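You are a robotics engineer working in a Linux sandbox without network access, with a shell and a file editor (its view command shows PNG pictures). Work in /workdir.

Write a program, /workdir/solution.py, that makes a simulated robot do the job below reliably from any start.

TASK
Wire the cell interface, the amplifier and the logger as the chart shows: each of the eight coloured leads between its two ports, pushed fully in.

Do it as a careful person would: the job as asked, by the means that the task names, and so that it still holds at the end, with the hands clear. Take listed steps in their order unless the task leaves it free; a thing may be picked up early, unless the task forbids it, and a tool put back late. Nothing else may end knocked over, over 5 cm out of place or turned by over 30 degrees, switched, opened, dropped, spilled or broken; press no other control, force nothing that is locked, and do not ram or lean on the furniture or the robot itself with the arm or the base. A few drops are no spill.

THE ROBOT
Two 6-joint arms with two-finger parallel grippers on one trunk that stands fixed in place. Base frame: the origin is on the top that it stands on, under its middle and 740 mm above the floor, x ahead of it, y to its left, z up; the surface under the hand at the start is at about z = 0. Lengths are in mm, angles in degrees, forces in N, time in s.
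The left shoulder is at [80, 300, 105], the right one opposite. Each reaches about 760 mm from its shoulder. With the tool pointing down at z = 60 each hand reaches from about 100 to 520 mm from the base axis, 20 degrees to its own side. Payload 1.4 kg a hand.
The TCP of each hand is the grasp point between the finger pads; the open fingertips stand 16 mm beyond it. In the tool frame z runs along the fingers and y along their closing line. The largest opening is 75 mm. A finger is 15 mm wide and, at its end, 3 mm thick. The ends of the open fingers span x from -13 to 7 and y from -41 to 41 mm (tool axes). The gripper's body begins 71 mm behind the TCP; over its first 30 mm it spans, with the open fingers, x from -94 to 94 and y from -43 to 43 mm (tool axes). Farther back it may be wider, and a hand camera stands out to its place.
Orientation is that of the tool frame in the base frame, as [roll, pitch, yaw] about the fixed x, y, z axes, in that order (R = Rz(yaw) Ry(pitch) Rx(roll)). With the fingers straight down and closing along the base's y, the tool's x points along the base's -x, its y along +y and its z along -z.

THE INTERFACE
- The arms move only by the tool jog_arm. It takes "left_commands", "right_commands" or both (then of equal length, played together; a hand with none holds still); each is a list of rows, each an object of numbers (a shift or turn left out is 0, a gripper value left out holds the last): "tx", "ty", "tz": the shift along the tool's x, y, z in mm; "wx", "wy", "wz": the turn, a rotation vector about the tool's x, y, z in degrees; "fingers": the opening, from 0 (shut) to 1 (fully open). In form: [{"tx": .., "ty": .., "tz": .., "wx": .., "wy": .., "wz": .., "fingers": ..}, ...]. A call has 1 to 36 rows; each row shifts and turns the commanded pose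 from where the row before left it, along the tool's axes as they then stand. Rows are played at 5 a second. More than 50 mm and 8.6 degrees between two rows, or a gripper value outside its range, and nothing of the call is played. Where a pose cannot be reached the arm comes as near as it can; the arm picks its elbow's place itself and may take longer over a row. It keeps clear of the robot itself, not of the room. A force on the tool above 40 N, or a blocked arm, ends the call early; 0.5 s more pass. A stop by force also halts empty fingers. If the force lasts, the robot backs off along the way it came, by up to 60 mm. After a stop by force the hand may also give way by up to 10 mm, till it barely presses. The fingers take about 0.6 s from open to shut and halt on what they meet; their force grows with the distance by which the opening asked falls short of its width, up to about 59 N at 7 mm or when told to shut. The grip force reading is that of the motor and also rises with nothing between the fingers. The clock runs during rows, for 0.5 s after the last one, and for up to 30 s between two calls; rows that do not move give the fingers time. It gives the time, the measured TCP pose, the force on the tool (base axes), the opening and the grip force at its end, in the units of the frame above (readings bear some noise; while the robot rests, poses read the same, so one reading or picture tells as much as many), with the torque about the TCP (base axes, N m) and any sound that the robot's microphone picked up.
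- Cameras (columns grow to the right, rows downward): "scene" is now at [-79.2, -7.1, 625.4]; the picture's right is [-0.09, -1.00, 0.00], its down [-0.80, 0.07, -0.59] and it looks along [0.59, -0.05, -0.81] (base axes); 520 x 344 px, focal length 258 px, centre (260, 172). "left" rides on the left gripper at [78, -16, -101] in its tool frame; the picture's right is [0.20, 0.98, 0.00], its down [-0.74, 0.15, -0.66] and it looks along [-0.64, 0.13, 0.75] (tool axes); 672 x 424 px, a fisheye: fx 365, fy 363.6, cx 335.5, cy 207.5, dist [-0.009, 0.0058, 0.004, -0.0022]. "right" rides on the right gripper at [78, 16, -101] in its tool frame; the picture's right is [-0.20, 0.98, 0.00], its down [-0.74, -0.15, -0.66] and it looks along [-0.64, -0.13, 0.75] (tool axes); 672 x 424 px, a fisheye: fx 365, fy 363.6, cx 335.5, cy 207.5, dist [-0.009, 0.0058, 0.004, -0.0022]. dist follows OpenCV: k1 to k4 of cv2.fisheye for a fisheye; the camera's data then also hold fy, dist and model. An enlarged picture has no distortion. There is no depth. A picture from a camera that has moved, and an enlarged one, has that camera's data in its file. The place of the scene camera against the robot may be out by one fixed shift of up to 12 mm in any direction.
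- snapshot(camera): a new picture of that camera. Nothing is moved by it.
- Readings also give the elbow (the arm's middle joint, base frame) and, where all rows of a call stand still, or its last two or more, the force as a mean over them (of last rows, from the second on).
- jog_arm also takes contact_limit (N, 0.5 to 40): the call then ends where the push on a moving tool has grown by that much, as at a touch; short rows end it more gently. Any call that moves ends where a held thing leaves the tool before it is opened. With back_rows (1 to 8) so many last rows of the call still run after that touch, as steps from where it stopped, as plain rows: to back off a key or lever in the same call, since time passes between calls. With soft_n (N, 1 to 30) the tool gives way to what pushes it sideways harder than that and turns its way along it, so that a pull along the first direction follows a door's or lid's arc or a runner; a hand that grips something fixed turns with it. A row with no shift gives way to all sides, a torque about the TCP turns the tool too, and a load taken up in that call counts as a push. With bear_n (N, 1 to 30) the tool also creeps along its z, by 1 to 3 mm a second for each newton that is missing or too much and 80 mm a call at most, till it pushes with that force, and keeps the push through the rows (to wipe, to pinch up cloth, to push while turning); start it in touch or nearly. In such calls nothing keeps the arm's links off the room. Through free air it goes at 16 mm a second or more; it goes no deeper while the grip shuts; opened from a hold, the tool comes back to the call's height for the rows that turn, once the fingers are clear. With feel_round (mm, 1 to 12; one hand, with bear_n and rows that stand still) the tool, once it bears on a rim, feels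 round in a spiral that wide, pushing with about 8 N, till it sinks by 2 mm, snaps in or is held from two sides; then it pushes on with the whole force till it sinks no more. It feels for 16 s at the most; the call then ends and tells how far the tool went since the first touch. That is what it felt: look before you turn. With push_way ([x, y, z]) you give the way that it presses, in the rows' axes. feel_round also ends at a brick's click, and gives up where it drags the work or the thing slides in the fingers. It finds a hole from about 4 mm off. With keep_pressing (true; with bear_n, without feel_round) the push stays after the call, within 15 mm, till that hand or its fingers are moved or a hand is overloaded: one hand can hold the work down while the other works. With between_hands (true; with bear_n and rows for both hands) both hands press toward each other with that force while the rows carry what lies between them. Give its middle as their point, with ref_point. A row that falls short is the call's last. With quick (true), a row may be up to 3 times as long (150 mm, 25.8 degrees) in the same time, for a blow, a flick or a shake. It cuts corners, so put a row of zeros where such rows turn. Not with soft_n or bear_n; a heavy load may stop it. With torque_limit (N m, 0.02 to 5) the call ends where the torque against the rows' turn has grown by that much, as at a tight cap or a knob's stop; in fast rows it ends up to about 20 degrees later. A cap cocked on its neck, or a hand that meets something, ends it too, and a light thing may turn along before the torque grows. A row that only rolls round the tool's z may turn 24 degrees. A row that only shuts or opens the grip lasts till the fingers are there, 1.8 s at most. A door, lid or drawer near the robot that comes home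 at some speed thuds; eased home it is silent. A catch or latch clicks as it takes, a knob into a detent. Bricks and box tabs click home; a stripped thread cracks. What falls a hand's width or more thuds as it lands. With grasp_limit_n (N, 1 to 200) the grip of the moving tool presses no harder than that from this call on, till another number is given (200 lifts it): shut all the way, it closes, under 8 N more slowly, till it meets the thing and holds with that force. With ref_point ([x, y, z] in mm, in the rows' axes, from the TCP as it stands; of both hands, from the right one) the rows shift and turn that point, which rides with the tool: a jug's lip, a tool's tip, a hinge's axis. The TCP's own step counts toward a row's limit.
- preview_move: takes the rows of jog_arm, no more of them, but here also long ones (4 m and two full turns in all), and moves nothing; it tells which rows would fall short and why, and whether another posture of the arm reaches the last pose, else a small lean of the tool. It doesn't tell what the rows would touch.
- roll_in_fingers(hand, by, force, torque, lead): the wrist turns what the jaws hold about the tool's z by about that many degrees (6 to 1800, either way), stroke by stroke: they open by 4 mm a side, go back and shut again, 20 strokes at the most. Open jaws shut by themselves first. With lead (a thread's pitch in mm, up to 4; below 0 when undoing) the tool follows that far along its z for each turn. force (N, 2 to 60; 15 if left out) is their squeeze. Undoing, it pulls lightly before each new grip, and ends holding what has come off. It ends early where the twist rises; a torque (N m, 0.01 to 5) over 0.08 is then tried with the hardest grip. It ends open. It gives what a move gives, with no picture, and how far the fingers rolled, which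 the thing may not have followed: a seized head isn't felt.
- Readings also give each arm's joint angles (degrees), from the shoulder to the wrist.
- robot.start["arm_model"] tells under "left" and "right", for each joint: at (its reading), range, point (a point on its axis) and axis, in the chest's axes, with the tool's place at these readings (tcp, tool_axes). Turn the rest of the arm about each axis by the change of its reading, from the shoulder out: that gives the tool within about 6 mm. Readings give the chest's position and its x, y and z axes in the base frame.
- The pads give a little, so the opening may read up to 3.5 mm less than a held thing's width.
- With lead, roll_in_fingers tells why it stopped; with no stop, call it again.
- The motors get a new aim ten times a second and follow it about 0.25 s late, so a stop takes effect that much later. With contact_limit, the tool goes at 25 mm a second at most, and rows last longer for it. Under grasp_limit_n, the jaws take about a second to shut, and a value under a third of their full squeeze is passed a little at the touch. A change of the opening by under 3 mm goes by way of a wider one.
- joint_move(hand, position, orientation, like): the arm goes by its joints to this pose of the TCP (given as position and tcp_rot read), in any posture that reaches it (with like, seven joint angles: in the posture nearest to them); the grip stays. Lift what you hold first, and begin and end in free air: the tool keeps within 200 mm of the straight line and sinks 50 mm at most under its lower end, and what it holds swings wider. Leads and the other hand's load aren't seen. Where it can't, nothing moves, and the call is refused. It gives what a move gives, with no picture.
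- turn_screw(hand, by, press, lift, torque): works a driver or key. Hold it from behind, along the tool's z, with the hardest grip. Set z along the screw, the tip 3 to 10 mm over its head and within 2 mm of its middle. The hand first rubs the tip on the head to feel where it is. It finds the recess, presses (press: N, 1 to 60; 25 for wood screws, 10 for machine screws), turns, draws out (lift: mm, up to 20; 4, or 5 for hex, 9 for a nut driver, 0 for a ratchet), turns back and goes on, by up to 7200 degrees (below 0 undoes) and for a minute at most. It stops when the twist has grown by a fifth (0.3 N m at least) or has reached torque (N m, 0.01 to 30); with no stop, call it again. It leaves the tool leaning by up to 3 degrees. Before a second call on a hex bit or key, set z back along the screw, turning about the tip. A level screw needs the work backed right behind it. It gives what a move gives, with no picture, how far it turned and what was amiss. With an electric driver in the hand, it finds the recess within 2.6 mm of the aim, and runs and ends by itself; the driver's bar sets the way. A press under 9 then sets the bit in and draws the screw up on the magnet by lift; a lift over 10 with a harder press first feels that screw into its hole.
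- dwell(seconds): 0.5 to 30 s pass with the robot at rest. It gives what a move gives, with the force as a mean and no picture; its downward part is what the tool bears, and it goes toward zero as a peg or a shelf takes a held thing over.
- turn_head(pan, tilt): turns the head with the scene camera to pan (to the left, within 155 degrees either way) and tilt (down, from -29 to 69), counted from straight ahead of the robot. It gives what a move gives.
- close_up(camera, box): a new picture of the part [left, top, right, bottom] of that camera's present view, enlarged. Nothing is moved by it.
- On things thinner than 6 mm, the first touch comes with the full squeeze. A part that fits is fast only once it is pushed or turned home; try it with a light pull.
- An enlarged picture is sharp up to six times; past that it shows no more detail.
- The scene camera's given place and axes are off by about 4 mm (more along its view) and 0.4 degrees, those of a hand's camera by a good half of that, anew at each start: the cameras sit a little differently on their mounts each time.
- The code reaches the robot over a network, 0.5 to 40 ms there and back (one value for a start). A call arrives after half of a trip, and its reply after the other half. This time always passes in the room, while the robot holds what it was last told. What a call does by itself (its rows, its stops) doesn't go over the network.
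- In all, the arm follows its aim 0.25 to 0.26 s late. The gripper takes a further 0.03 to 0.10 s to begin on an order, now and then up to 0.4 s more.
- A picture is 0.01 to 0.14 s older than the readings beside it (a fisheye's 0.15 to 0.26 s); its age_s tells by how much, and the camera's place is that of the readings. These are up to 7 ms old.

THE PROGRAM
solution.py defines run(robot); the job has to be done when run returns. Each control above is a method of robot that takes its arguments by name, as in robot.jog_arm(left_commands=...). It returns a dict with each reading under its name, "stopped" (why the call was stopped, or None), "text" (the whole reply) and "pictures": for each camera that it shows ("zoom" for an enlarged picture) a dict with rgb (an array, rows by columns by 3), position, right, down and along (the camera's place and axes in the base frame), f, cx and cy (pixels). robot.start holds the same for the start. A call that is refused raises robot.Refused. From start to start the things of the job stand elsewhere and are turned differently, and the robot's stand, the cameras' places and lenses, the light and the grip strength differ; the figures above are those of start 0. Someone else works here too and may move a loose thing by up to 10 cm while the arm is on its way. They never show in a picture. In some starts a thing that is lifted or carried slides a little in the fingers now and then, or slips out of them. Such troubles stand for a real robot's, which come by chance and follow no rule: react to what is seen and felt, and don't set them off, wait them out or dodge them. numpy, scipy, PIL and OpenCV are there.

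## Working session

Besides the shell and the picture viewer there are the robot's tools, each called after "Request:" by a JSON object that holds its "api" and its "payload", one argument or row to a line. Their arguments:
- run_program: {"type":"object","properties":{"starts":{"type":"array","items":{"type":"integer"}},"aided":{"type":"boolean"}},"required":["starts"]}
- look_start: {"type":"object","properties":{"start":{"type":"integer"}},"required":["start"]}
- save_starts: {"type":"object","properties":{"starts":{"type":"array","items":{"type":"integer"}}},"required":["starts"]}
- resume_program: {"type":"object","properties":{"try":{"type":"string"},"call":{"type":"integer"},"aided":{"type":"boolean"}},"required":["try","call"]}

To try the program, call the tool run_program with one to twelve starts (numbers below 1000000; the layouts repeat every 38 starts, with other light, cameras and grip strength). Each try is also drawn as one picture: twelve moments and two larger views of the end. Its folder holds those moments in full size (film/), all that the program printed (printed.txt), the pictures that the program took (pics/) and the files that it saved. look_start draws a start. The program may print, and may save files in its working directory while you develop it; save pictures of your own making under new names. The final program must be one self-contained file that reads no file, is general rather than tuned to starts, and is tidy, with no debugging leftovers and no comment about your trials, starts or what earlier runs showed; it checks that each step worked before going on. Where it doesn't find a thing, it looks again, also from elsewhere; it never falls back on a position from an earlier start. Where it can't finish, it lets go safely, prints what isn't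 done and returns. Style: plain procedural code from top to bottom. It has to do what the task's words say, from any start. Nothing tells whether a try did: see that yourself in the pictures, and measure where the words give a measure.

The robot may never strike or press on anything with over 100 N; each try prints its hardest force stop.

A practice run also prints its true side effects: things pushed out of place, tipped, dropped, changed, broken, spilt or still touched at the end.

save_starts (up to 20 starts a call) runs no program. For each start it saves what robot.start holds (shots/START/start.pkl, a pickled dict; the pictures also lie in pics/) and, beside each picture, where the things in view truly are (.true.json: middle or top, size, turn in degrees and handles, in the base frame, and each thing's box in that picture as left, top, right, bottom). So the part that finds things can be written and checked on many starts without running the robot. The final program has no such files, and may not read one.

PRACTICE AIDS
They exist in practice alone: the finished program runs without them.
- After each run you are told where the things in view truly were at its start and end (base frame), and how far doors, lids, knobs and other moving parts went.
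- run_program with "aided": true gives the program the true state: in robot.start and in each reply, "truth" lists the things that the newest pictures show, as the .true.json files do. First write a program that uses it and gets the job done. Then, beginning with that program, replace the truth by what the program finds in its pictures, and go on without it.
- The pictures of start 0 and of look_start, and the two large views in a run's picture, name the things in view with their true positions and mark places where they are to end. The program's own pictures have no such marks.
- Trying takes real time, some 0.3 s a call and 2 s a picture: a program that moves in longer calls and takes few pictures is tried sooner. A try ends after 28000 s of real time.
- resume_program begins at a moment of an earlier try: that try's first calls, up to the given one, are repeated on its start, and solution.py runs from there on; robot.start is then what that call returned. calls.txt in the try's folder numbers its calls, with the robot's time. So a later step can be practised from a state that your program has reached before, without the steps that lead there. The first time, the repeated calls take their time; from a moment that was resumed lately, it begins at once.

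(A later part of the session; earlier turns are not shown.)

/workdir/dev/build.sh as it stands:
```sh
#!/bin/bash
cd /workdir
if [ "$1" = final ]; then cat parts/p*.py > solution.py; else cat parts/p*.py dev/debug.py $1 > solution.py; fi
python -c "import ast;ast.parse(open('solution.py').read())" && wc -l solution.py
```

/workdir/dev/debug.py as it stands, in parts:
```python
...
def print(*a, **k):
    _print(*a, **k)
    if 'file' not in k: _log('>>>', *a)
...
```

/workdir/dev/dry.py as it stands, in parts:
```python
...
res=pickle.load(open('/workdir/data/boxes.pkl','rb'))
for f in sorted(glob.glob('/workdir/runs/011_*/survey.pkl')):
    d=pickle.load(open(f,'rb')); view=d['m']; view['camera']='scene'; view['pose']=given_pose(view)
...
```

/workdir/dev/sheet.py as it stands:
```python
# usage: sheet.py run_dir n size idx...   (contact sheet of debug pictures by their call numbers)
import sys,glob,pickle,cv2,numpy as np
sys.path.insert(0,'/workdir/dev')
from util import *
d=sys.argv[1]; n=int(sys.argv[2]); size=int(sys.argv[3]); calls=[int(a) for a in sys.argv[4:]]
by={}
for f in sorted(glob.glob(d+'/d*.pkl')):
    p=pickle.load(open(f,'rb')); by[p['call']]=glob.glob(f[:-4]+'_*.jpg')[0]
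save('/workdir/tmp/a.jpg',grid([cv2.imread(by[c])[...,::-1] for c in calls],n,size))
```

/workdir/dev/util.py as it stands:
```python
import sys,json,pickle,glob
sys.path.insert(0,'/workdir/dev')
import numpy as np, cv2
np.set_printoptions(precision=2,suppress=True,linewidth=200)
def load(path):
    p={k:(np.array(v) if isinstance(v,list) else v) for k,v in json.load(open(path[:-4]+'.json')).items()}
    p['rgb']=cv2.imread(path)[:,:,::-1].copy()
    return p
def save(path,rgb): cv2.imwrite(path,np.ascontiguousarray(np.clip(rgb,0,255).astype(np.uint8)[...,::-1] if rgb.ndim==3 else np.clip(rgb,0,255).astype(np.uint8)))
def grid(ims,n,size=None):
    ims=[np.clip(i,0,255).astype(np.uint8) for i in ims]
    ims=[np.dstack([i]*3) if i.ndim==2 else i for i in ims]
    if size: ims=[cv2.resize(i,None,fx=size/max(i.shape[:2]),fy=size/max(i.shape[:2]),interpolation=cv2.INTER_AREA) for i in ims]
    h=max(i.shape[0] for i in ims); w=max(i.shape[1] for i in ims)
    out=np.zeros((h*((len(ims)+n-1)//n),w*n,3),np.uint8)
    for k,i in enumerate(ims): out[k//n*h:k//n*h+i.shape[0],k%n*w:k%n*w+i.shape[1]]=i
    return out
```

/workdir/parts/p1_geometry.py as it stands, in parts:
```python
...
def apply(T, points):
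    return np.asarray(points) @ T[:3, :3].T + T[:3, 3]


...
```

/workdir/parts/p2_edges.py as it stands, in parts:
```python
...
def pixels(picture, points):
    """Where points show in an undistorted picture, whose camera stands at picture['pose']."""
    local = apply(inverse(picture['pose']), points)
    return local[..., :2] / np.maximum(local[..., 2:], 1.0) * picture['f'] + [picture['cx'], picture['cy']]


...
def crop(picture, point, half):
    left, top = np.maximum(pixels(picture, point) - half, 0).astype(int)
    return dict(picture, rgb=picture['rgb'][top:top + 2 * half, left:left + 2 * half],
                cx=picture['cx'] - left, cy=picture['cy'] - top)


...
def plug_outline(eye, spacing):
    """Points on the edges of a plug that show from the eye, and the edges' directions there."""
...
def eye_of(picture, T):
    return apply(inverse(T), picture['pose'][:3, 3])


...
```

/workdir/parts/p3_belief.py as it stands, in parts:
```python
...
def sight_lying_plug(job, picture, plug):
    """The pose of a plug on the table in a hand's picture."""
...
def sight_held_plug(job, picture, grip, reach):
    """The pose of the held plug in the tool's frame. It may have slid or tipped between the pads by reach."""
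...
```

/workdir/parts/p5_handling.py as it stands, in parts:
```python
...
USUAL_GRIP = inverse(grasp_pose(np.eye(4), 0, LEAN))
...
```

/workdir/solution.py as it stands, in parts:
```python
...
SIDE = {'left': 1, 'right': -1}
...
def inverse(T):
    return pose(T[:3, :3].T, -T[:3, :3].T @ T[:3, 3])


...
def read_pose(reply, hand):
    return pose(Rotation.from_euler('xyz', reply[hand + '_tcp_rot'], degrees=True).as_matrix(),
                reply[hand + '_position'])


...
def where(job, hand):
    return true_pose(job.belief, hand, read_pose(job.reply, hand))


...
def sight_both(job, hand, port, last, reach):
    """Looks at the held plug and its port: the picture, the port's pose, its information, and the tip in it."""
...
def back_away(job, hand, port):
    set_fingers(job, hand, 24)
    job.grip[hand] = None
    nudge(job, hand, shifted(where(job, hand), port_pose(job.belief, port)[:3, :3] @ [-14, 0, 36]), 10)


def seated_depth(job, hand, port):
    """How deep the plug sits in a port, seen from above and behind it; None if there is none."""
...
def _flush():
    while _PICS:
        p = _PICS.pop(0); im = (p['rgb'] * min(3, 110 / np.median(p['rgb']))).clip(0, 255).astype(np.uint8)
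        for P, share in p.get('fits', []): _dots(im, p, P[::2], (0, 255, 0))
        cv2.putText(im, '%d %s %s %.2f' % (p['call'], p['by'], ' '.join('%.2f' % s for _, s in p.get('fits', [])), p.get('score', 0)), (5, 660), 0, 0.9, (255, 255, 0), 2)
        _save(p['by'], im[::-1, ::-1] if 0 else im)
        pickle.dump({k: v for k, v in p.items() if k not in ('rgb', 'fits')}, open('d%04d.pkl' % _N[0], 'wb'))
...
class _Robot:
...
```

```bash
cd /workdir && python - <<'E'
import pickle,numpy as np
np.set_printoptions(precision=2,suppress=True,linewidth=220)
P=pickle.load(open('runs/013_start0/push.pkl','rb'))
last=None
for hand,q,dq,F,tq,tip,off,seen,call in P:
    aim=q+dq
    if last is not None and call-last[2]==2: print(call,hand[0],'daim',aim-last[0],'dq',q-last[1],'err',dq,'tip',tip)
    else: print(call,hand,q,dq)
    last=(aim,q,call)
E
```

```text
50 right [ 23.33 -15.67 137.49  19.44  16.83  16.13] [ 0.08  0.41 -0.52  0.13  0.25  0.09]
52 r daim [  3.11  -2.36  13.48 -23.53   6.59  -1.98] dq [  3.42  -1.87  12.77 -23.1    6.83  -1.49] err [-0.22 -0.08  0.19 -0.3   0.01 -0.4 ] tip [-7.11  0.94  1.53]
54 r daim [-0.69  1.21 -0.13 -1.49 -0.57 -1.1 ] dq [-0.71  1.1   0.06 -1.81 -0.37 -1.2 ] err [-0.21  0.03  0.    0.02 -0.19 -0.29] tip [0.17 1.14 0.2 ]
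56 r daim [-0.36 -0.83  0.27  0.76 -0.66  0.12] dq [-0.41 -0.45 -0.1   1.   -0.38  0.  ] err [-0.16 -0.35  0.38 -0.22 -0.47 -0.18] tip [-1.51 -0.96 -0.24]
58 r daim [ 0.07 -0.24 -0.08  0.45 -0.21  0.25] dq [-0.27 -0.7   0.55 -0.07 -0.85 -0.07] err [ 0.18  0.11 -0.24  0.3   0.16  0.14] tip [-2.31 -1.36 -0.24]
60 r daim [ 0.24 -0.15  0.4  -0.66  0.11  0.51] dq [ 0.1   0.06 -0.01 -0.05 -0.13  0.41] err [ 0.32 -0.09  0.17 -0.3   0.41  0.25] tip [-0.54 -1.67 -0.32]
62 r daim [ 0.54 -0.27 -0.2   0.87  0.37  0.69] dq [ 1.29 -0.11 -0.09  0.48  1.15  1.09] err [-0.43 -0.26  0.06  0.08 -0.37 -0.15] tip [-1.53  2.51 -0.39]
64 r daim [-0.21 -0.55  0.44 -0.08  0.1  -0.45] dq [-0.83 -0.69  0.13  0.32 -0.42 -0.28] err [ 0.19 -0.12  0.37 -0.31  0.15 -0.33] tip [-3.07  0.11  1.62]
66 r daim [-0.26  0.44 -0.13 -0.1  -0.46 -0.81] dq [-0.11  0.68 -0.08 -0.31 -0.3  -0.79] err [ 0.03 -0.36  0.32 -0.1  -0.   -0.35] tip [-0.62 -0.22 -1.04]
90 right [63.98 31.65 80.92 41.42 36.25 48.06] [ 0.02  0.38 -0.3  -0.33  0.12 -0.17]
92 r daim [-2.05  2.68 -0.27 -4.67 -0.66 -2.24] dq [-1.91  2.61 -0.17 -4.93 -0.34 -2.16] err [-0.12  0.45 -0.4  -0.08 -0.2  -0.25] tip [-3.32  0.87  1.27]
94 r daim [-0.48  0.41 -0.95  1.09 -1.05 -0.15] dq [-0.57  0.4  -0.72  0.63 -1.27 -0.47] err [-0.03  0.46 -0.63  0.38  0.02  0.07] tip [-1.28  0.19 -2.79]
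96 r daim [ 0.66 -0.96  1.84 -1.82  1.63 -0.09] dq [ 0.55 -0.5   1.29 -1.25  1.3   0.02] err [ 0.07  0.01 -0.08 -0.2   0.34 -0.04] tip [-0.57 -1.88 -2.26]
98 r daim [ 0.42 -0.52  0.67 -0.71  0.36 -0.21] dq [ 0.49 -0.65  1.07 -1.11  0.57 -0.18] err [ 0.    0.14 -0.47  0.19  0.13 -0.07] tip [-2.42 -0.14 -0.83]
100 r daim [ 0.05 -0.32  0.51 -0.58  0.07 -0.28] dq [-0.08 -0.01 -0.09  0.1   0.01  0.02] err [ 0.13 -0.17  0.12 -0.49  0.19 -0.37] tip [-3.51 -0.24  0.76]
102 r daim [-0.37  0.23 -0.55  0.42 -0.88 -0.25] dq [-0.39  0.01 -0.16 -0.03 -0.98 -0.61] err [ 0.16  0.05 -0.27 -0.04  0.28 -0.01] tip [-3.91  1.03  1.17]
104 r daim [-0.55  0.96 -2.12  2.36 -1.    0.49] dq [-0.46  0.54 -1.52  1.55 -0.66  0.27] err [ 0.07  0.48 -0.87  0.77 -0.05  0.2 ] tip [-1.98  0.59  2.24]
106 r daim [-0.13  0.48 -0.69  0.93 -0.39  0.16] dq [-0.16  0.83 -1.21  1.27 -0.53  0.  ] err [ 0.11  0.14 -0.34  0.42  0.09  0.35] tip [-2.05  0.61 -0.68]
130 left [-25.11 -26.01 143.09  23.26 -21.04 -26.31] [ 0.87 -0.13  0.28 -0.55  0.32  0.33]
132 l daim [ 1.87  3.33  3.1  -8.55 -0.1   1.53] dq [ 2.76  3.07  2.95 -8.23  0.48  1.7 ] err [-0.02  0.12  0.43 -0.88 -0.25  0.16] tip [-3.96  2.8   1.66]
134 l daim [-0.17  0.79 -0.09 -0.72  0.3   0.44] dq [-0.2   0.58  0.11 -0.58  0.02  0.02] err [ 0.01  0.33  0.23 -1.02  0.03  0.58] tip [-4.12  2.11  1.12]
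136 l daim [ 0.6   1.76 -1.94  1.65  1.34  0.36] dq [-0.1   1.74 -1.78  1.01  0.75  0.32] err [ 0.7   0.35  0.07 -0.38  0.62  0.63] tip [-0.76 -2.14 -0.78]
138 l daim [-0.39 -1.66  1.79 -1.41 -0.97 -0.19] dq [ 0.11 -1.38  1.5  -0.95  0.02  0.26] err [ 0.2   0.08  0.36 -0.85 -0.37  0.18] tip [-2.75 -0.51 -2.24]
140 l daim [-0.74 -1.19  1.31 -1.53 -1.37 -0.21] dq [-0.99 -1.21  1.51 -1.84 -2.03 -0.17] err [ 0.45  0.1   0.16 -0.54  0.29  0.14] tip [-2.7   1.44  1.1 ]
142 l daim [ 1.09  1.04 -1.52  1.69  2.1   0.05] dq [ 1.19  0.91 -1.56  1.5   2.21  0.08] err [ 0.35  0.24  0.2  -0.35  0.17  0.11] tip [-2.01 -1.61  1.79]
144 l daim [ 0.11  0.33 -0.05  0.23 -0.15  0.23] dq [ 0.13  0.27 -0.07  0.3  -0.03  0.17] err [ 0.33  0.29  0.22 -0.42  0.06  0.17] tip [-2.39 -0.02  0.48]
146 l daim [ 0.48  1.76 -1.41 -0.36 -0.14  0.24] dq [ 0.7   1.84 -1.34  0.12  0.21  0.11] err [ 0.12  0.22  0.15 -0.89 -0.29  0.3 ] tip [1.91 0.27 0.25]
148 l daim [ 0.59  1.   -0.7  -0.7   0.27  0.45] dq [ 0.73  0.97 -0.73 -0.06  0.71  0.52] err [-0.02  0.25  0.18 -1.53 -0.73  0.23] tip [ 5.74  0.34 -1.2 ]
150 l daim [ 0.5   0.86 -0.64 -0.6   0.21  0.38] dq [ 0.19  0.7  -0.38 -0.38 -0.05  0.52] err [ 0.29  0.42 -0.08 -1.76 -0.47  0.09] tip [ 8.34  0.3  -2.47]
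152 l daim [ 0.57  0.47 -1.05 -1.26 -0.38  0.24] dq [ 0.44  0.73 -1.02  0.89  0.51  0.24] err [ 0.42  0.16 -0.11 -3.91 -1.35  0.08] tip [ 9.54  0.42 -1.41]
154 l daim [ 0.31 -0.05 -0.73 -0.99 -0.55  0.02] dq [ 0.59  0.09 -0.37  0.28  0.79  0.12] err [ 0.13  0.02 -0.47 -5.18 -2.69 -0.02] tip [ 9.66  0.36 -1.05]
```

```bash
cd /workdir && cat > dev/mkresume.py <<'E'
# usage: mkresume.py run_dir call expfile : builds solution.py with the job state of that moment embedded
import sys,glob,pickle,base64,subprocess
d,call,exp=sys.argv[1],int(sys.argv[2]),sys.argv[3]
job=None
for f in sorted(glob.glob(d+'/view*.pkl')):
    v=pickle.load(open(f,'rb'))
    if v['call']<=call: job=v['job']
info={}
for f in sorted(glob.glob(d+'/d*.pkl')):
    p=pickle.load(open(f,'rb'))
    if p['call']<=call:
        for name,args,st in p.get('args',[]): info[name]=args
import json
start={h:json.load(open(d+'/pics/000_%s.json'%h)) for h in ('left','right')}
blob=base64.b64encode(pickle.dumps((job,info,start))).decode()
open('/workdir/tmp/extra.py','w').write('''
import base64
def restore(robot, exact=False):
    state, info, first = pickle.loads(base64.b64decode(%r))
    r = _Robot(robot); _CALLS[0] = %d
    job = SimpleNamespace(**state); job.robot, job.reply, job.lessons = r, robot.dwell(seconds=0.5) if 'left_position' not in robot.start else robot.start, []
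    if not exact: job.aim = {hand: read_pose(job.reply, hand) for hand in SIDE}
    _JOB[0] = job
    class R(_Robot):
        start = dict(pictures={h: dict(p, rgb=np.zeros((424, 672, 3), np.uint8)) for h, p in first.items()})
    job.robot = R(robot)
    return job, info
'''%(blob,call)+open(exp).read())
subprocess.run(['/workdir/dev/build.sh','/workdir/tmp/extra.py'])
E
cat runs/013_start36/pics/000_left.json | head -c 600; echo
cat > dev/e8.py <<'E'
def run(robot):
    job, info = restore(robot)
    hand = 'left'
    job.grip[hand] = info['sight_held_plug'][0]
    port = info['sight_port'][0]; seen = info['sight_port'][1]
    _, seen, _, tip = sight_both(job, hand, port, seen, 2)
    way = (inverse(where(job, hand)) @ seen)[:3, 0]
    r = job.reply = job.robot.jog_arm(left_commands=[{}] * 2, bear_n=20, feel_round=4, push_way=way.tolist())
    print(r['text']); print([k for k in r])
    sight_both(job, hand, port, seen, 2)
    job.aim[hand] = read_pose(job.reply, hand)
    r = job.reply = job.robot.dwell(seconds=1); print(r['text'])
    sight_both(job, hand, port, seen, 2)
    job.seated[port] = 'red'
    back_away(job, hand, port)
    seated_depth(job, hand, port)
    _flush()
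E
python dev/mkresume.py runs/013_start36 53 dev/e8.py; sed -n 48,56p runs/013_start36/calls.txt
```

```text
{"position": [319.9, 281.6, 232.1], "right": [-0.2046, 0.9789, -0.0029], "down": [0.7399, 0.1566, 0.6543], "along": [0.6409, 0.1317, -0.7562], "f": 365.0, "cx": 335.5, "cy": 207.5, "fy": 363.6, "dist": [-0.009, 0.0058, 0.004, -0.0022], "model": "fisheye", "age_s": 0.241}
1354 solution.py
48 65.9 s jog_arm
49 66.0 s close_up
50 68.3 s jog_arm
51 68.3 s close_up
52 69.5 s jog_arm
53 69.6 s close_up
54 70.8 s jog_arm
55 70.8 s close_up
56 72.0 s jog_arm
```

Request:
{"api": "resume_program", "payload": {
  "try": "013_start36",
  "call": 52
}}

```text
start 36: the program ran to its end; ended at 81 s after 8 calls; force stops 0; side effects: none; picture: runs/014_start36/film.png
truly, at the start (base frame, mm): yellow lead middle [140.0, 357.0, 4.0]; yellow plug middle [111.0, 537.0, 7.0], turned -132.0 degrees; yellow plug middle [168.0, 177.0, 7.0], turned -30.0 degrees; purple lead middle [139.0, 333.0, 3.0]; purple plug middle [160.0, 514.0, 7.0], turned -85.0 degrees; purple plug middle [116.0, 152.0, 7.0], turned -115.0 degrees; white lead middle [284.0, 429.0, 3.0]; white plug middle [264.0, 611.0, 7.0], turned -63.0 degrees; white plug middle [303.0, 248.0, 7.0], turned -99.0 degrees; red lead middle [352.0, 417.0, 3.0]; red plug middle [347.0, 599.0, 7.0], turned -72.0 degrees; red plug middle [355.0, 234.0, 7.0], turned -108.0 degrees; green lead middle [227.0, 20.0, 4.0]; green plug middle [228.0, 203.0, 7.0], turned -11.0 degrees; green plug middle [223.0, -161.0, 7.0], turned -135.0 degrees; black lead middle [250.0, -89.0, 3.0]
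truly, at the end (base frame, mm): yellow lead middle [140.0, 357.0, 4.0]; yellow plug middle [111.0, 537.0, 7.0], turned -132.0 degrees; yellow plug middle [168.0, 177.0, 7.0], turned -30.0 degrees; purple lead middle [139.0, 333.0, 3.0]; purple plug middle [116.0, 152.0, 7.0], turned -115.0 degrees; white lead middle [229.0, 470.0, 3.0]; white plug middle [263.0, 641.0, 7.0], turned -88.0 degrees; white plug middle [278.0, 302.0, 7.0], turned 130.0 degrees; red lead middle [282.0, 495.0, 14.0]; red plug middle [345.0, 610.0, 7.0], turned -50.0 degrees; red plug middle [399.0, 435.0, 42.0], turned 70.0 degrees; green lead middle [227.0, 20.0, 4.0]; green plug middle [228.0, 203.0, 7.0], turned -11.0 degrees; green plug middle [223.0, -161.0, 7.0], turned -135.0 degrees; black lead middle [250.0, -89.0, 3.0]; black plug middle [268.0, 93.0, 7.0], turned -75.0 degrees
t: 75.9
left_position: [390.4, 431.3, 49.6]
left_tcp_rot: [-177.2, 34.2, -174.8]
left_ft_force: [-3.1, -0.7, -0.2]
left_mean force: [-12.95, -0.71, 7.31]
left_wrist_torque: [0.02, -0.02, 0.0]
left_gripper_width: 12.8
left_finger_force: 55.8
left_joint angles: [-26.2, 2.5, 0.0, 123.1, 22.9, 75.8, -17.8]
left_elbow: [88.1, 314.0, 368.9]
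right_position: [348.1, -296.2, 503.6]
right_tcp_rot: [-0.2, 74.8, 0.5]
right_ft_force: [0.6, 0.0, 2.3]
right_mean force: [-0.19, 0.52, -0.19]
right_wrist_torque: [0.03, 0.04, -0.04]
right_gripper_width: 0.0
right_finger_force: 43.0
right_joint angles: [0.8, -37.9, 0.0, 99.4, 13.2, 90.1, -0.1]
right_elbow: [-82.1, -302.0, 312.9]
left joints allow a turn about the tool's z of: [100.0, -140.0]
the left tool went since the first touch: [14.3, 0.7, 3.8]
chest position: [-0.0, -0.1, 105.0]
chest axes: [[1.0, 0.0, 0.0], [0.0, 1.0, 0.0], [0.0, 0.0, 1.0]]
head pan, tilt: [0.1, 60.0]
heard: snap
stopped in row 2 (left hand): it sank and bears again, or is held from two sides; the commanded pose is now the measured one
['stopped', 'text', 't', 'left_position', 'left_tcp_rot', 'left_ft_force', 'left_mean force', 'left_wrist_torque', 'left_gripper_width', 'left_finger_force', 'left_joint angles', 'left_elbow', 'right_position', 'right_tcp_rot', 'right_ft_force', 'right_mean force', 'right_wrist_torque', 'right_gripper_width', 'right_finger_force', 'right_joint angles', 'right_elbow', "left joints allow a turn about the tool's z of", 'the left tool went since the first touch', 'chest position', 'chest axes', 'head pan, tilt', 'heard', 'stopped in row 2 (left hand)', 'pictures']
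t: 77.6
left_position: [390.5, 431.3, 49.6]
left_tcp_rot: [-177.2, 34.2, -174.8]
left_ft_force: [-3.4, 0.2, 1.0]
left_mean force: [-3.33, -0.38, 1.21]
left_wrist_torque: [0.02, -0.21, -0.03]
left_gripper_width: 12.8
left_finger_force: 55.3
left_joint angles: [-26.2, 2.5, 0.0, 123.1, 22.8, 75.8, -17.8]
left_elbow: [88.1, 314.0, 368.9]
right_position: [348.0, -296.2, 503.7]
right_tcp_rot: [-0.2, 74.8, 0.5]
right_ft_force: [0.3, 0.8, 1.7]
right_mean force: [0.09, 1.16, 1.26]
right_wrist_torque: [0.04, 0.04, -0.03]
right_gripper_width: 0.0
right_finger_force: 43.0
right_joint angles: [0.8, -37.9, 0.0, 99.4, 13.2, 90.1, -0.1]
right_elbow: [-82.1, -302.0, 312.9]
chest position: [-0.0, -0.1, 105.0]
chest axes: [[1.0, 0.0, 0.0], [0.0, 1.0, 0.0], [0.0, 0.0, 1.0]]
head pan, tilt: [0.1, 60.0]
```

```bash
cd /workdir && cat runs/014_start36/log.txt; python dev/sheet.py runs/014_start36 2 672 54 56 58 61
```

```text
[54 t70]   tip [-2.61  0.06  0.13] rot [0.3 0.  0. ] slip [ 0.  -0.   0.1] F [-0.3  0.6  1.4] sh 0.72 1.00 
[55 t76] >>> t: 75.9
left_position: [390.4, 431.3, 49.6]
left_tcp_rot: [-177.2, 34.2, -174.8]
left_ft_force: [-3.1, -0.7, -0.2]
left_mean force: [-12.95, -0.71, 7.31]
left_wrist_torque: [0.02, -0.02, 0.0]
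left_gripper_width: 12.8
left_finger_force: 55.8
left_joint angles: [-26.2, 2.5, 0.0, 123.1, 22.9, 75.8, -17.8]
left_elbow: [88.1, 314.0, 368.9]
right_position: [348.1, -296.2, 503.6]
right_tcp_rot: [-0.2, 74.8, 0.5]
right_ft_force: [0.6, 0.0, 2.3]
right_mean force: [-0.19, 0.52, -0.19]
right_wrist_torque: [0.03, 0.04, -0.04]
right_gripper_width: 0.0
right_finger_force: 43.0
right_joint angles: [0.8, -37.9, 0.0, 99.4, 13.2, 90.1, -0.1]
right_elbow: [-82.1, -302.0, 312.9]
left joints allow a turn about the tool's z of: [100.0, -140.0]
the left tool went since the first touch: [14.3, 0.7, 3.8]
chest position: [-0.0, -0.1, 105.0]
chest axes: [[1.0, 0.0, 0.0], [0.0, 1.0, 0.0], [0.0, 0.0, 1.0]]
head pan, tilt: [0.1, 60.0]
heard: snap
stopped in row 2 (left hand): it sank and bears again, or is held from two sides; the commanded pose is now the measured one
[55 t76] >>> ['stopped', 'text', 't', 'left_position', 'left_tcp_rot', 'left_ft_force', 'left_mean force', 'left_wrist_torque', 'left_gripper_width', 'left_finger_force', 'left_joint angles', 'left_elbow', 'right_position', 'right_tcp_rot', 'right_ft_force', 'right_mean force', 'right_wrist_torque', 'right_gripper_width', 'right_finger_force', 'right_joint angles', 'right_elbow', "left joints allow a turn about the tool's z of", 'the left tool went since the first touch', 'chest position', 'chest axes', 'head pan, tilt', 'heard', 'stopped in row 2 (left hand)', 'pictures']
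[56 t76]   tip [13.45  0.17 -0.4 ] rot [-2.   4.2  1.4] slip [ 0.2 -0.  -0.4] F [-3.1 -0.8 -0.2] sh 0.69 1.00 snap
[57 t78] >>> t: 77.6
left_position: [390.5, 431.3, 49.6]
left_tcp_rot: [-177.2, 34.2, -174.8]
left_ft_force: [-3.4, 0.2, 1.0]
left_mean force: [-3.33, -0.38, 1.21]
left_wrist_torque: [0.02, -0.21, -0.03]
left_gripper_width: 12.8
left_finger_force: 55.3
left_joint angles: [-26.2, 2.5, 0.0, 123.1, 22.8, 75.8, -17.8]
left_elbow: [88.1, 314.0, 368.9]
right_position: [348.0, -296.2, 503.7]
right_tcp_rot: [-0.2, 74.8, 0.5]
right_ft_force: [0.3, 0.8, 1.7]
right_mean force: [0.09, 1.16, 1.26]
right_wrist_torque: [0.04, 0.04, -0.03]
right_gripper_width: 0.0
right_finger_force: 43.0
right_joint angles: [0.8, -37.9, 0.0, 99.4, 13.2, 90.1, -0.1]
right_elbow: [-82.1, -302.0, 312.9]
chest position: [-0.0, -0.1, 105.0]
chest axes: [[1.0, 0.0, 0.0], [0.0, 1.0, 0.0], [0.0, 0.0, 1.0]]
head pan, tilt: [0.1, 60.0]
[58 t78]   tip [14.08  0.25 -2.36] rot [-1.9  6.7  1.4] slip [ 0.8 -0.6  2.5] F [-3.4  0.2  1. ] sh 0.68 1.00 
[61 t81]   port (0, 0) off [ 1.29  1.54 -0.75  0.3   0.84 -0.01] share 0.99
[61 t81]   seated depth 13.58 share 0.78
```

View /workdir/tmp/a.jpg

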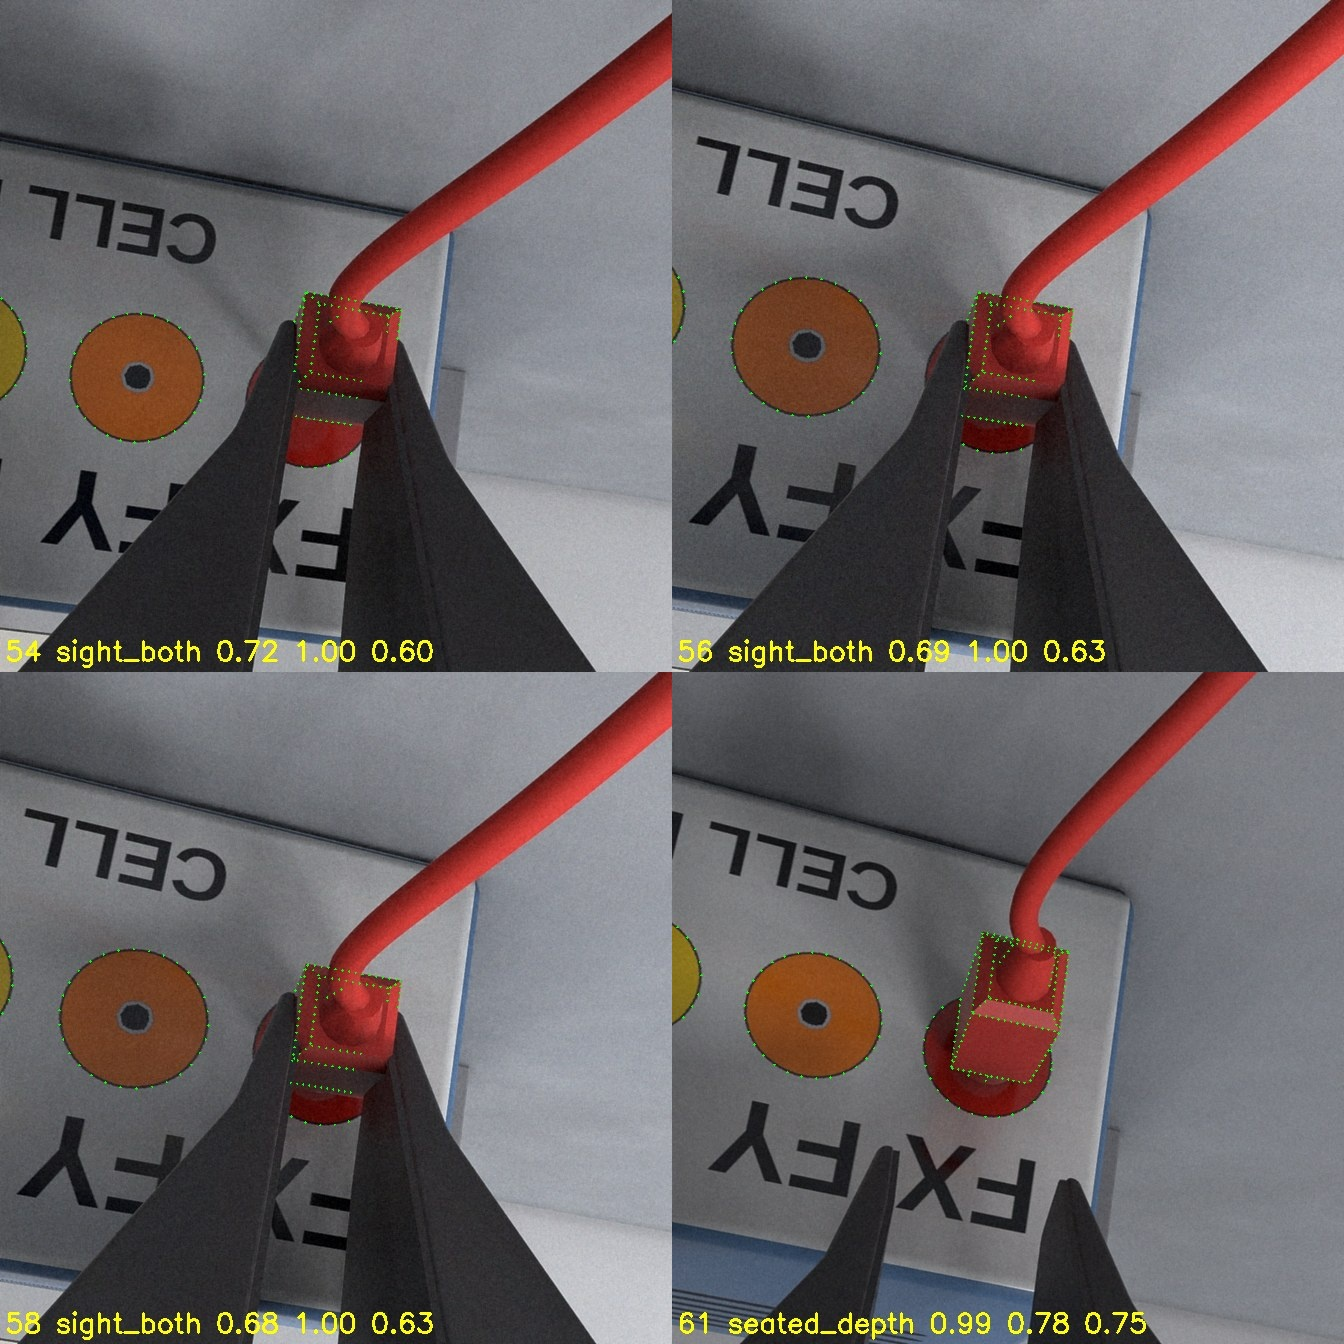

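```bash
cd /workdir && cat > dev/data.py <<'E'
import sys,glob,pickle,os,json
sys.path.insert(0,'/workdir/dev')
from util import *
from types import SimpleNamespace
def parts():
    g={}; exec(''.join(open(f).read() for f in sorted(glob.glob('/workdir/parts/p*.py'))),g); return g
def pictures(run,by=None):
    """debug pictures of a run with their raw rgb"""
    zs={}
    for f in glob.glob(run+'/pics/*_zoom.json'):
        j=json.load(open(f)); zs.setdefault((tuple(np.round(j['position'],1)),tuple(np.round(j['along'],3))),[]).append(f[:-5]+'.png')
    out=[]; used={}
    for f in sorted(glob.glob(run+'/d*.pkl')):
        p=pickle.load(open(f,'rb'))
        if by and p['by'] not in by: continue
        key=(tuple(np.round(p['position'],1)),tuple(np.round(p['along'],3)))
        if key not in zs: continue
        p['file']=sorted(zs[key])[0]; p['run']=run; out.append(p)
    return out
def rgb(p):
    p['rgb']=cv2.imread(p['file'])[...,::-1].copy(); return p
def bright(im,to=110): return (im*min(4,to/np.median(im))).clip(0,255).astype(np.uint8)
E
ls runs/013_start12/pics | wc -l; du -sh runs; df -h /workdir | tail -1
cat > dev/h1.py <<'E'
from data import *
globals().update({k:v for k,v in parts().items() if k[0]!='_'})
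ims=[]
for run in ('013_start0','013_start12'):
    for p in pictures('/workdir/runs/'+run,['sight_both']):
        name,(grip,reach),st=p['args'][0]
        if reach>4 and len(ims)<20:
            rgb(p); c=crop(p,apply(p['tool'],USUAL_GRIP[:3,3]),95)
            im=cv2.resize((255*(c['rgb']/max(np.percentile(c['rgb'],97),1))**0.6).clip(0,255).astype(np.uint8),None,fx=2,fy=2,interpolation=cv2.INTER_CUBIC)
            cv2.putText(im,'%s %d'%(run[-2:],p['call']),(5,20),0,.7,(255,255,0),2); ims.append(im)
save('/workdir/tmp/a.jpg',grid(ims,5))
E
python dev/h1.py
```

```text
1298
701M	runs
/dev/vda        252G  2.3G   79G   3% /
```

View /workdir/tmp/a.jpg

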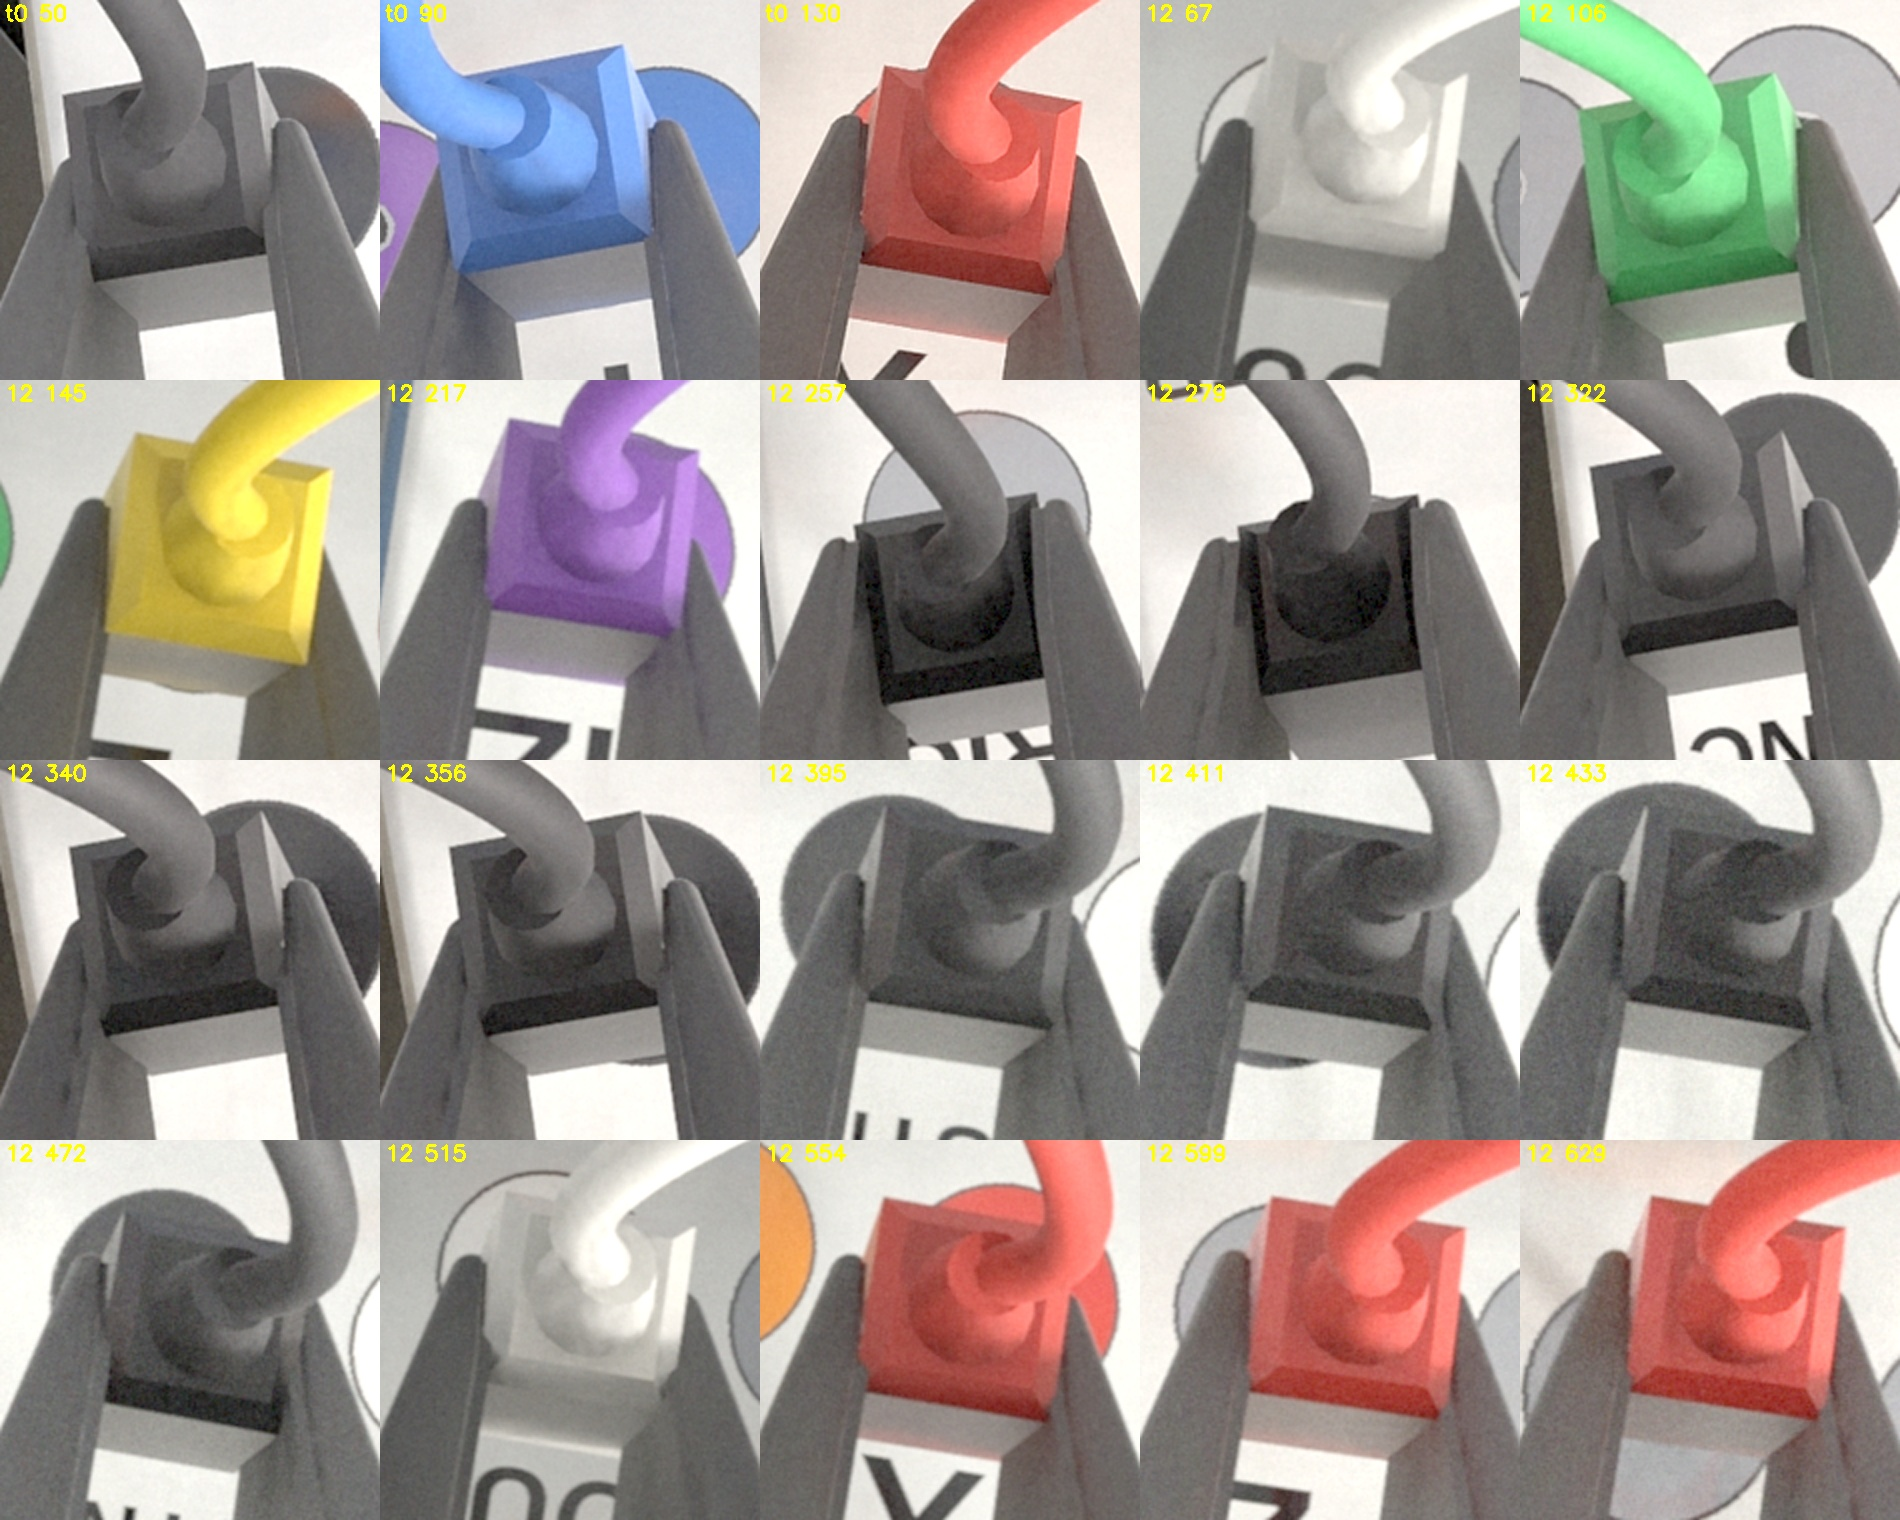

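```bash
cd /workdir && python dev/sheet.py runs/013_start12 4 480 43 100 139 250 822 858 966 189 61 548 704 1046
```

```text
(no output)
```

View /workdir/tmp/a.jpg

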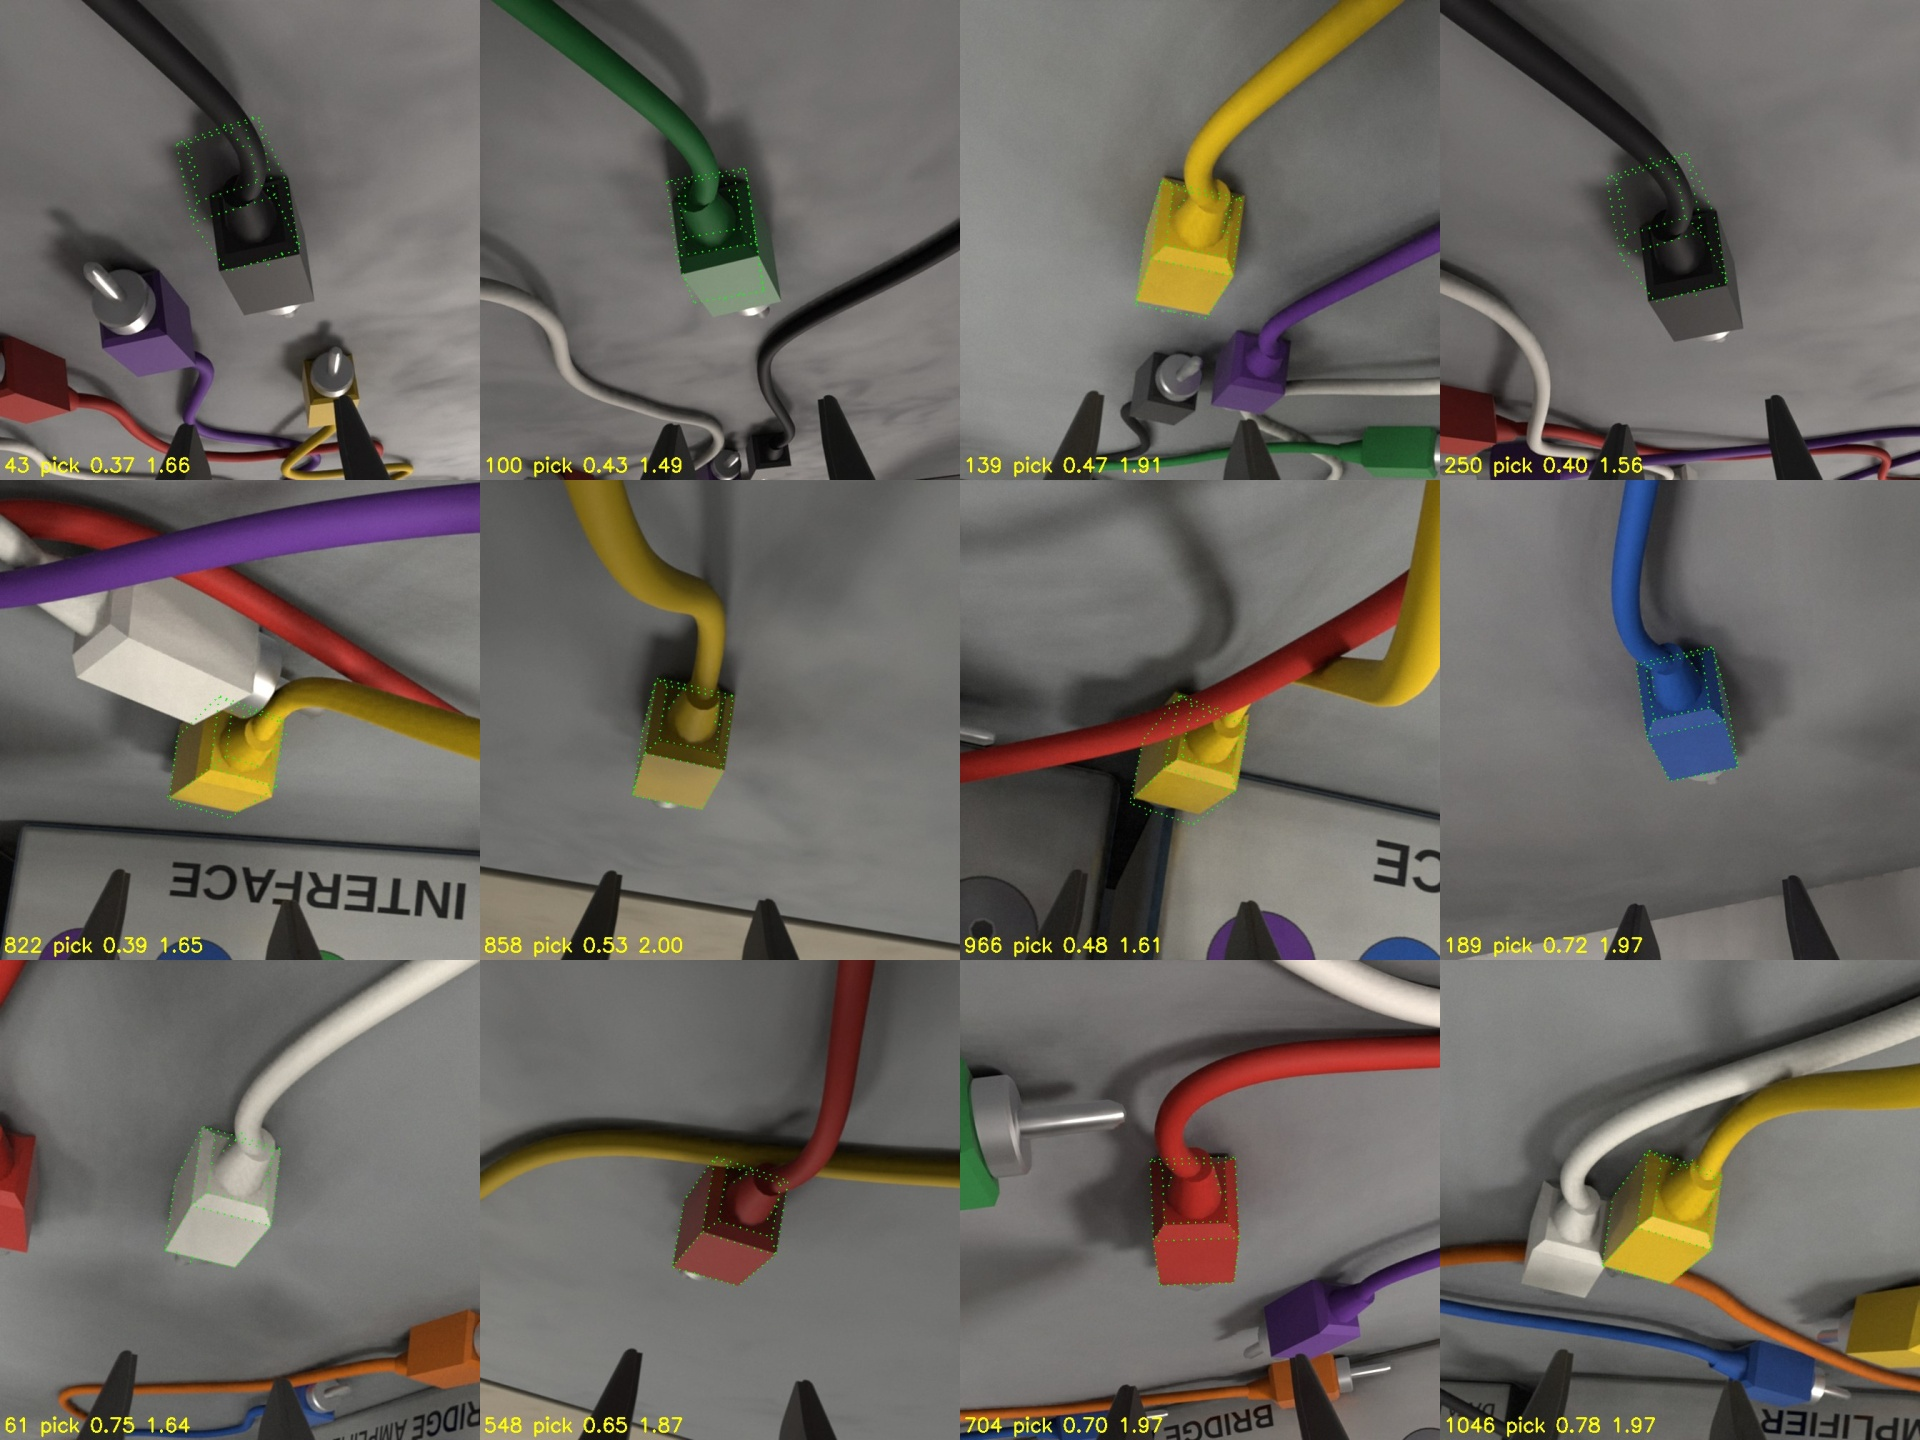

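```bash
cd /workdir && tail -2 runs/013_start12/log.txt && cat > dev/h2.py <<'E'
from data import *
G=parts(); globals().update({k:v for k,v in G.items() if k[0]!='_'})
ims=[]
def show(p,T,half=80,z=4):
    c=crop(p,T[:3,3],half)
    im=cv2.resize((255*(c['rgb']/max(np.percentile(c['rgb'],97),1))**0.7).clip(0,255).astype(np.uint8),None,fx=z,fy=z,interpolation=cv2.INTER_CUBIC)
    for u in pixels(c,apply(T,plug_outline(eye_of(p,T),0.8)[0])): cv2.circle(im,tuple(np.round((u+.5)*z-.5).astype(int)),1,(0,255,255),-1)
    return im
for p in pictures('/workdir/runs/013_start12'):
    if p['call'] in (704,189,742,217,599,145):
        rgb(p); name,args,st=p['args'][0]; job=SimpleNamespace(**st)
        T=sight_lying_plug(job,p,*args) if name=='sight_lying_plug' else p['tool']@sight_held_plug(job,p,*args)
        ims.append(show(p,T,120 if name=='sight_lying_plug' else 80,2.67 if name=='sight_lying_plug' else 4))
save('/workdir/tmp/a.jpg',grid(ims,3))
E
python dev/h2.py
```

```text
[1298 t1548] >>> not done: orange, yellow, green, blue, purple, white
[1298 t1548] end; real 2610 s, cpu 353 s
```

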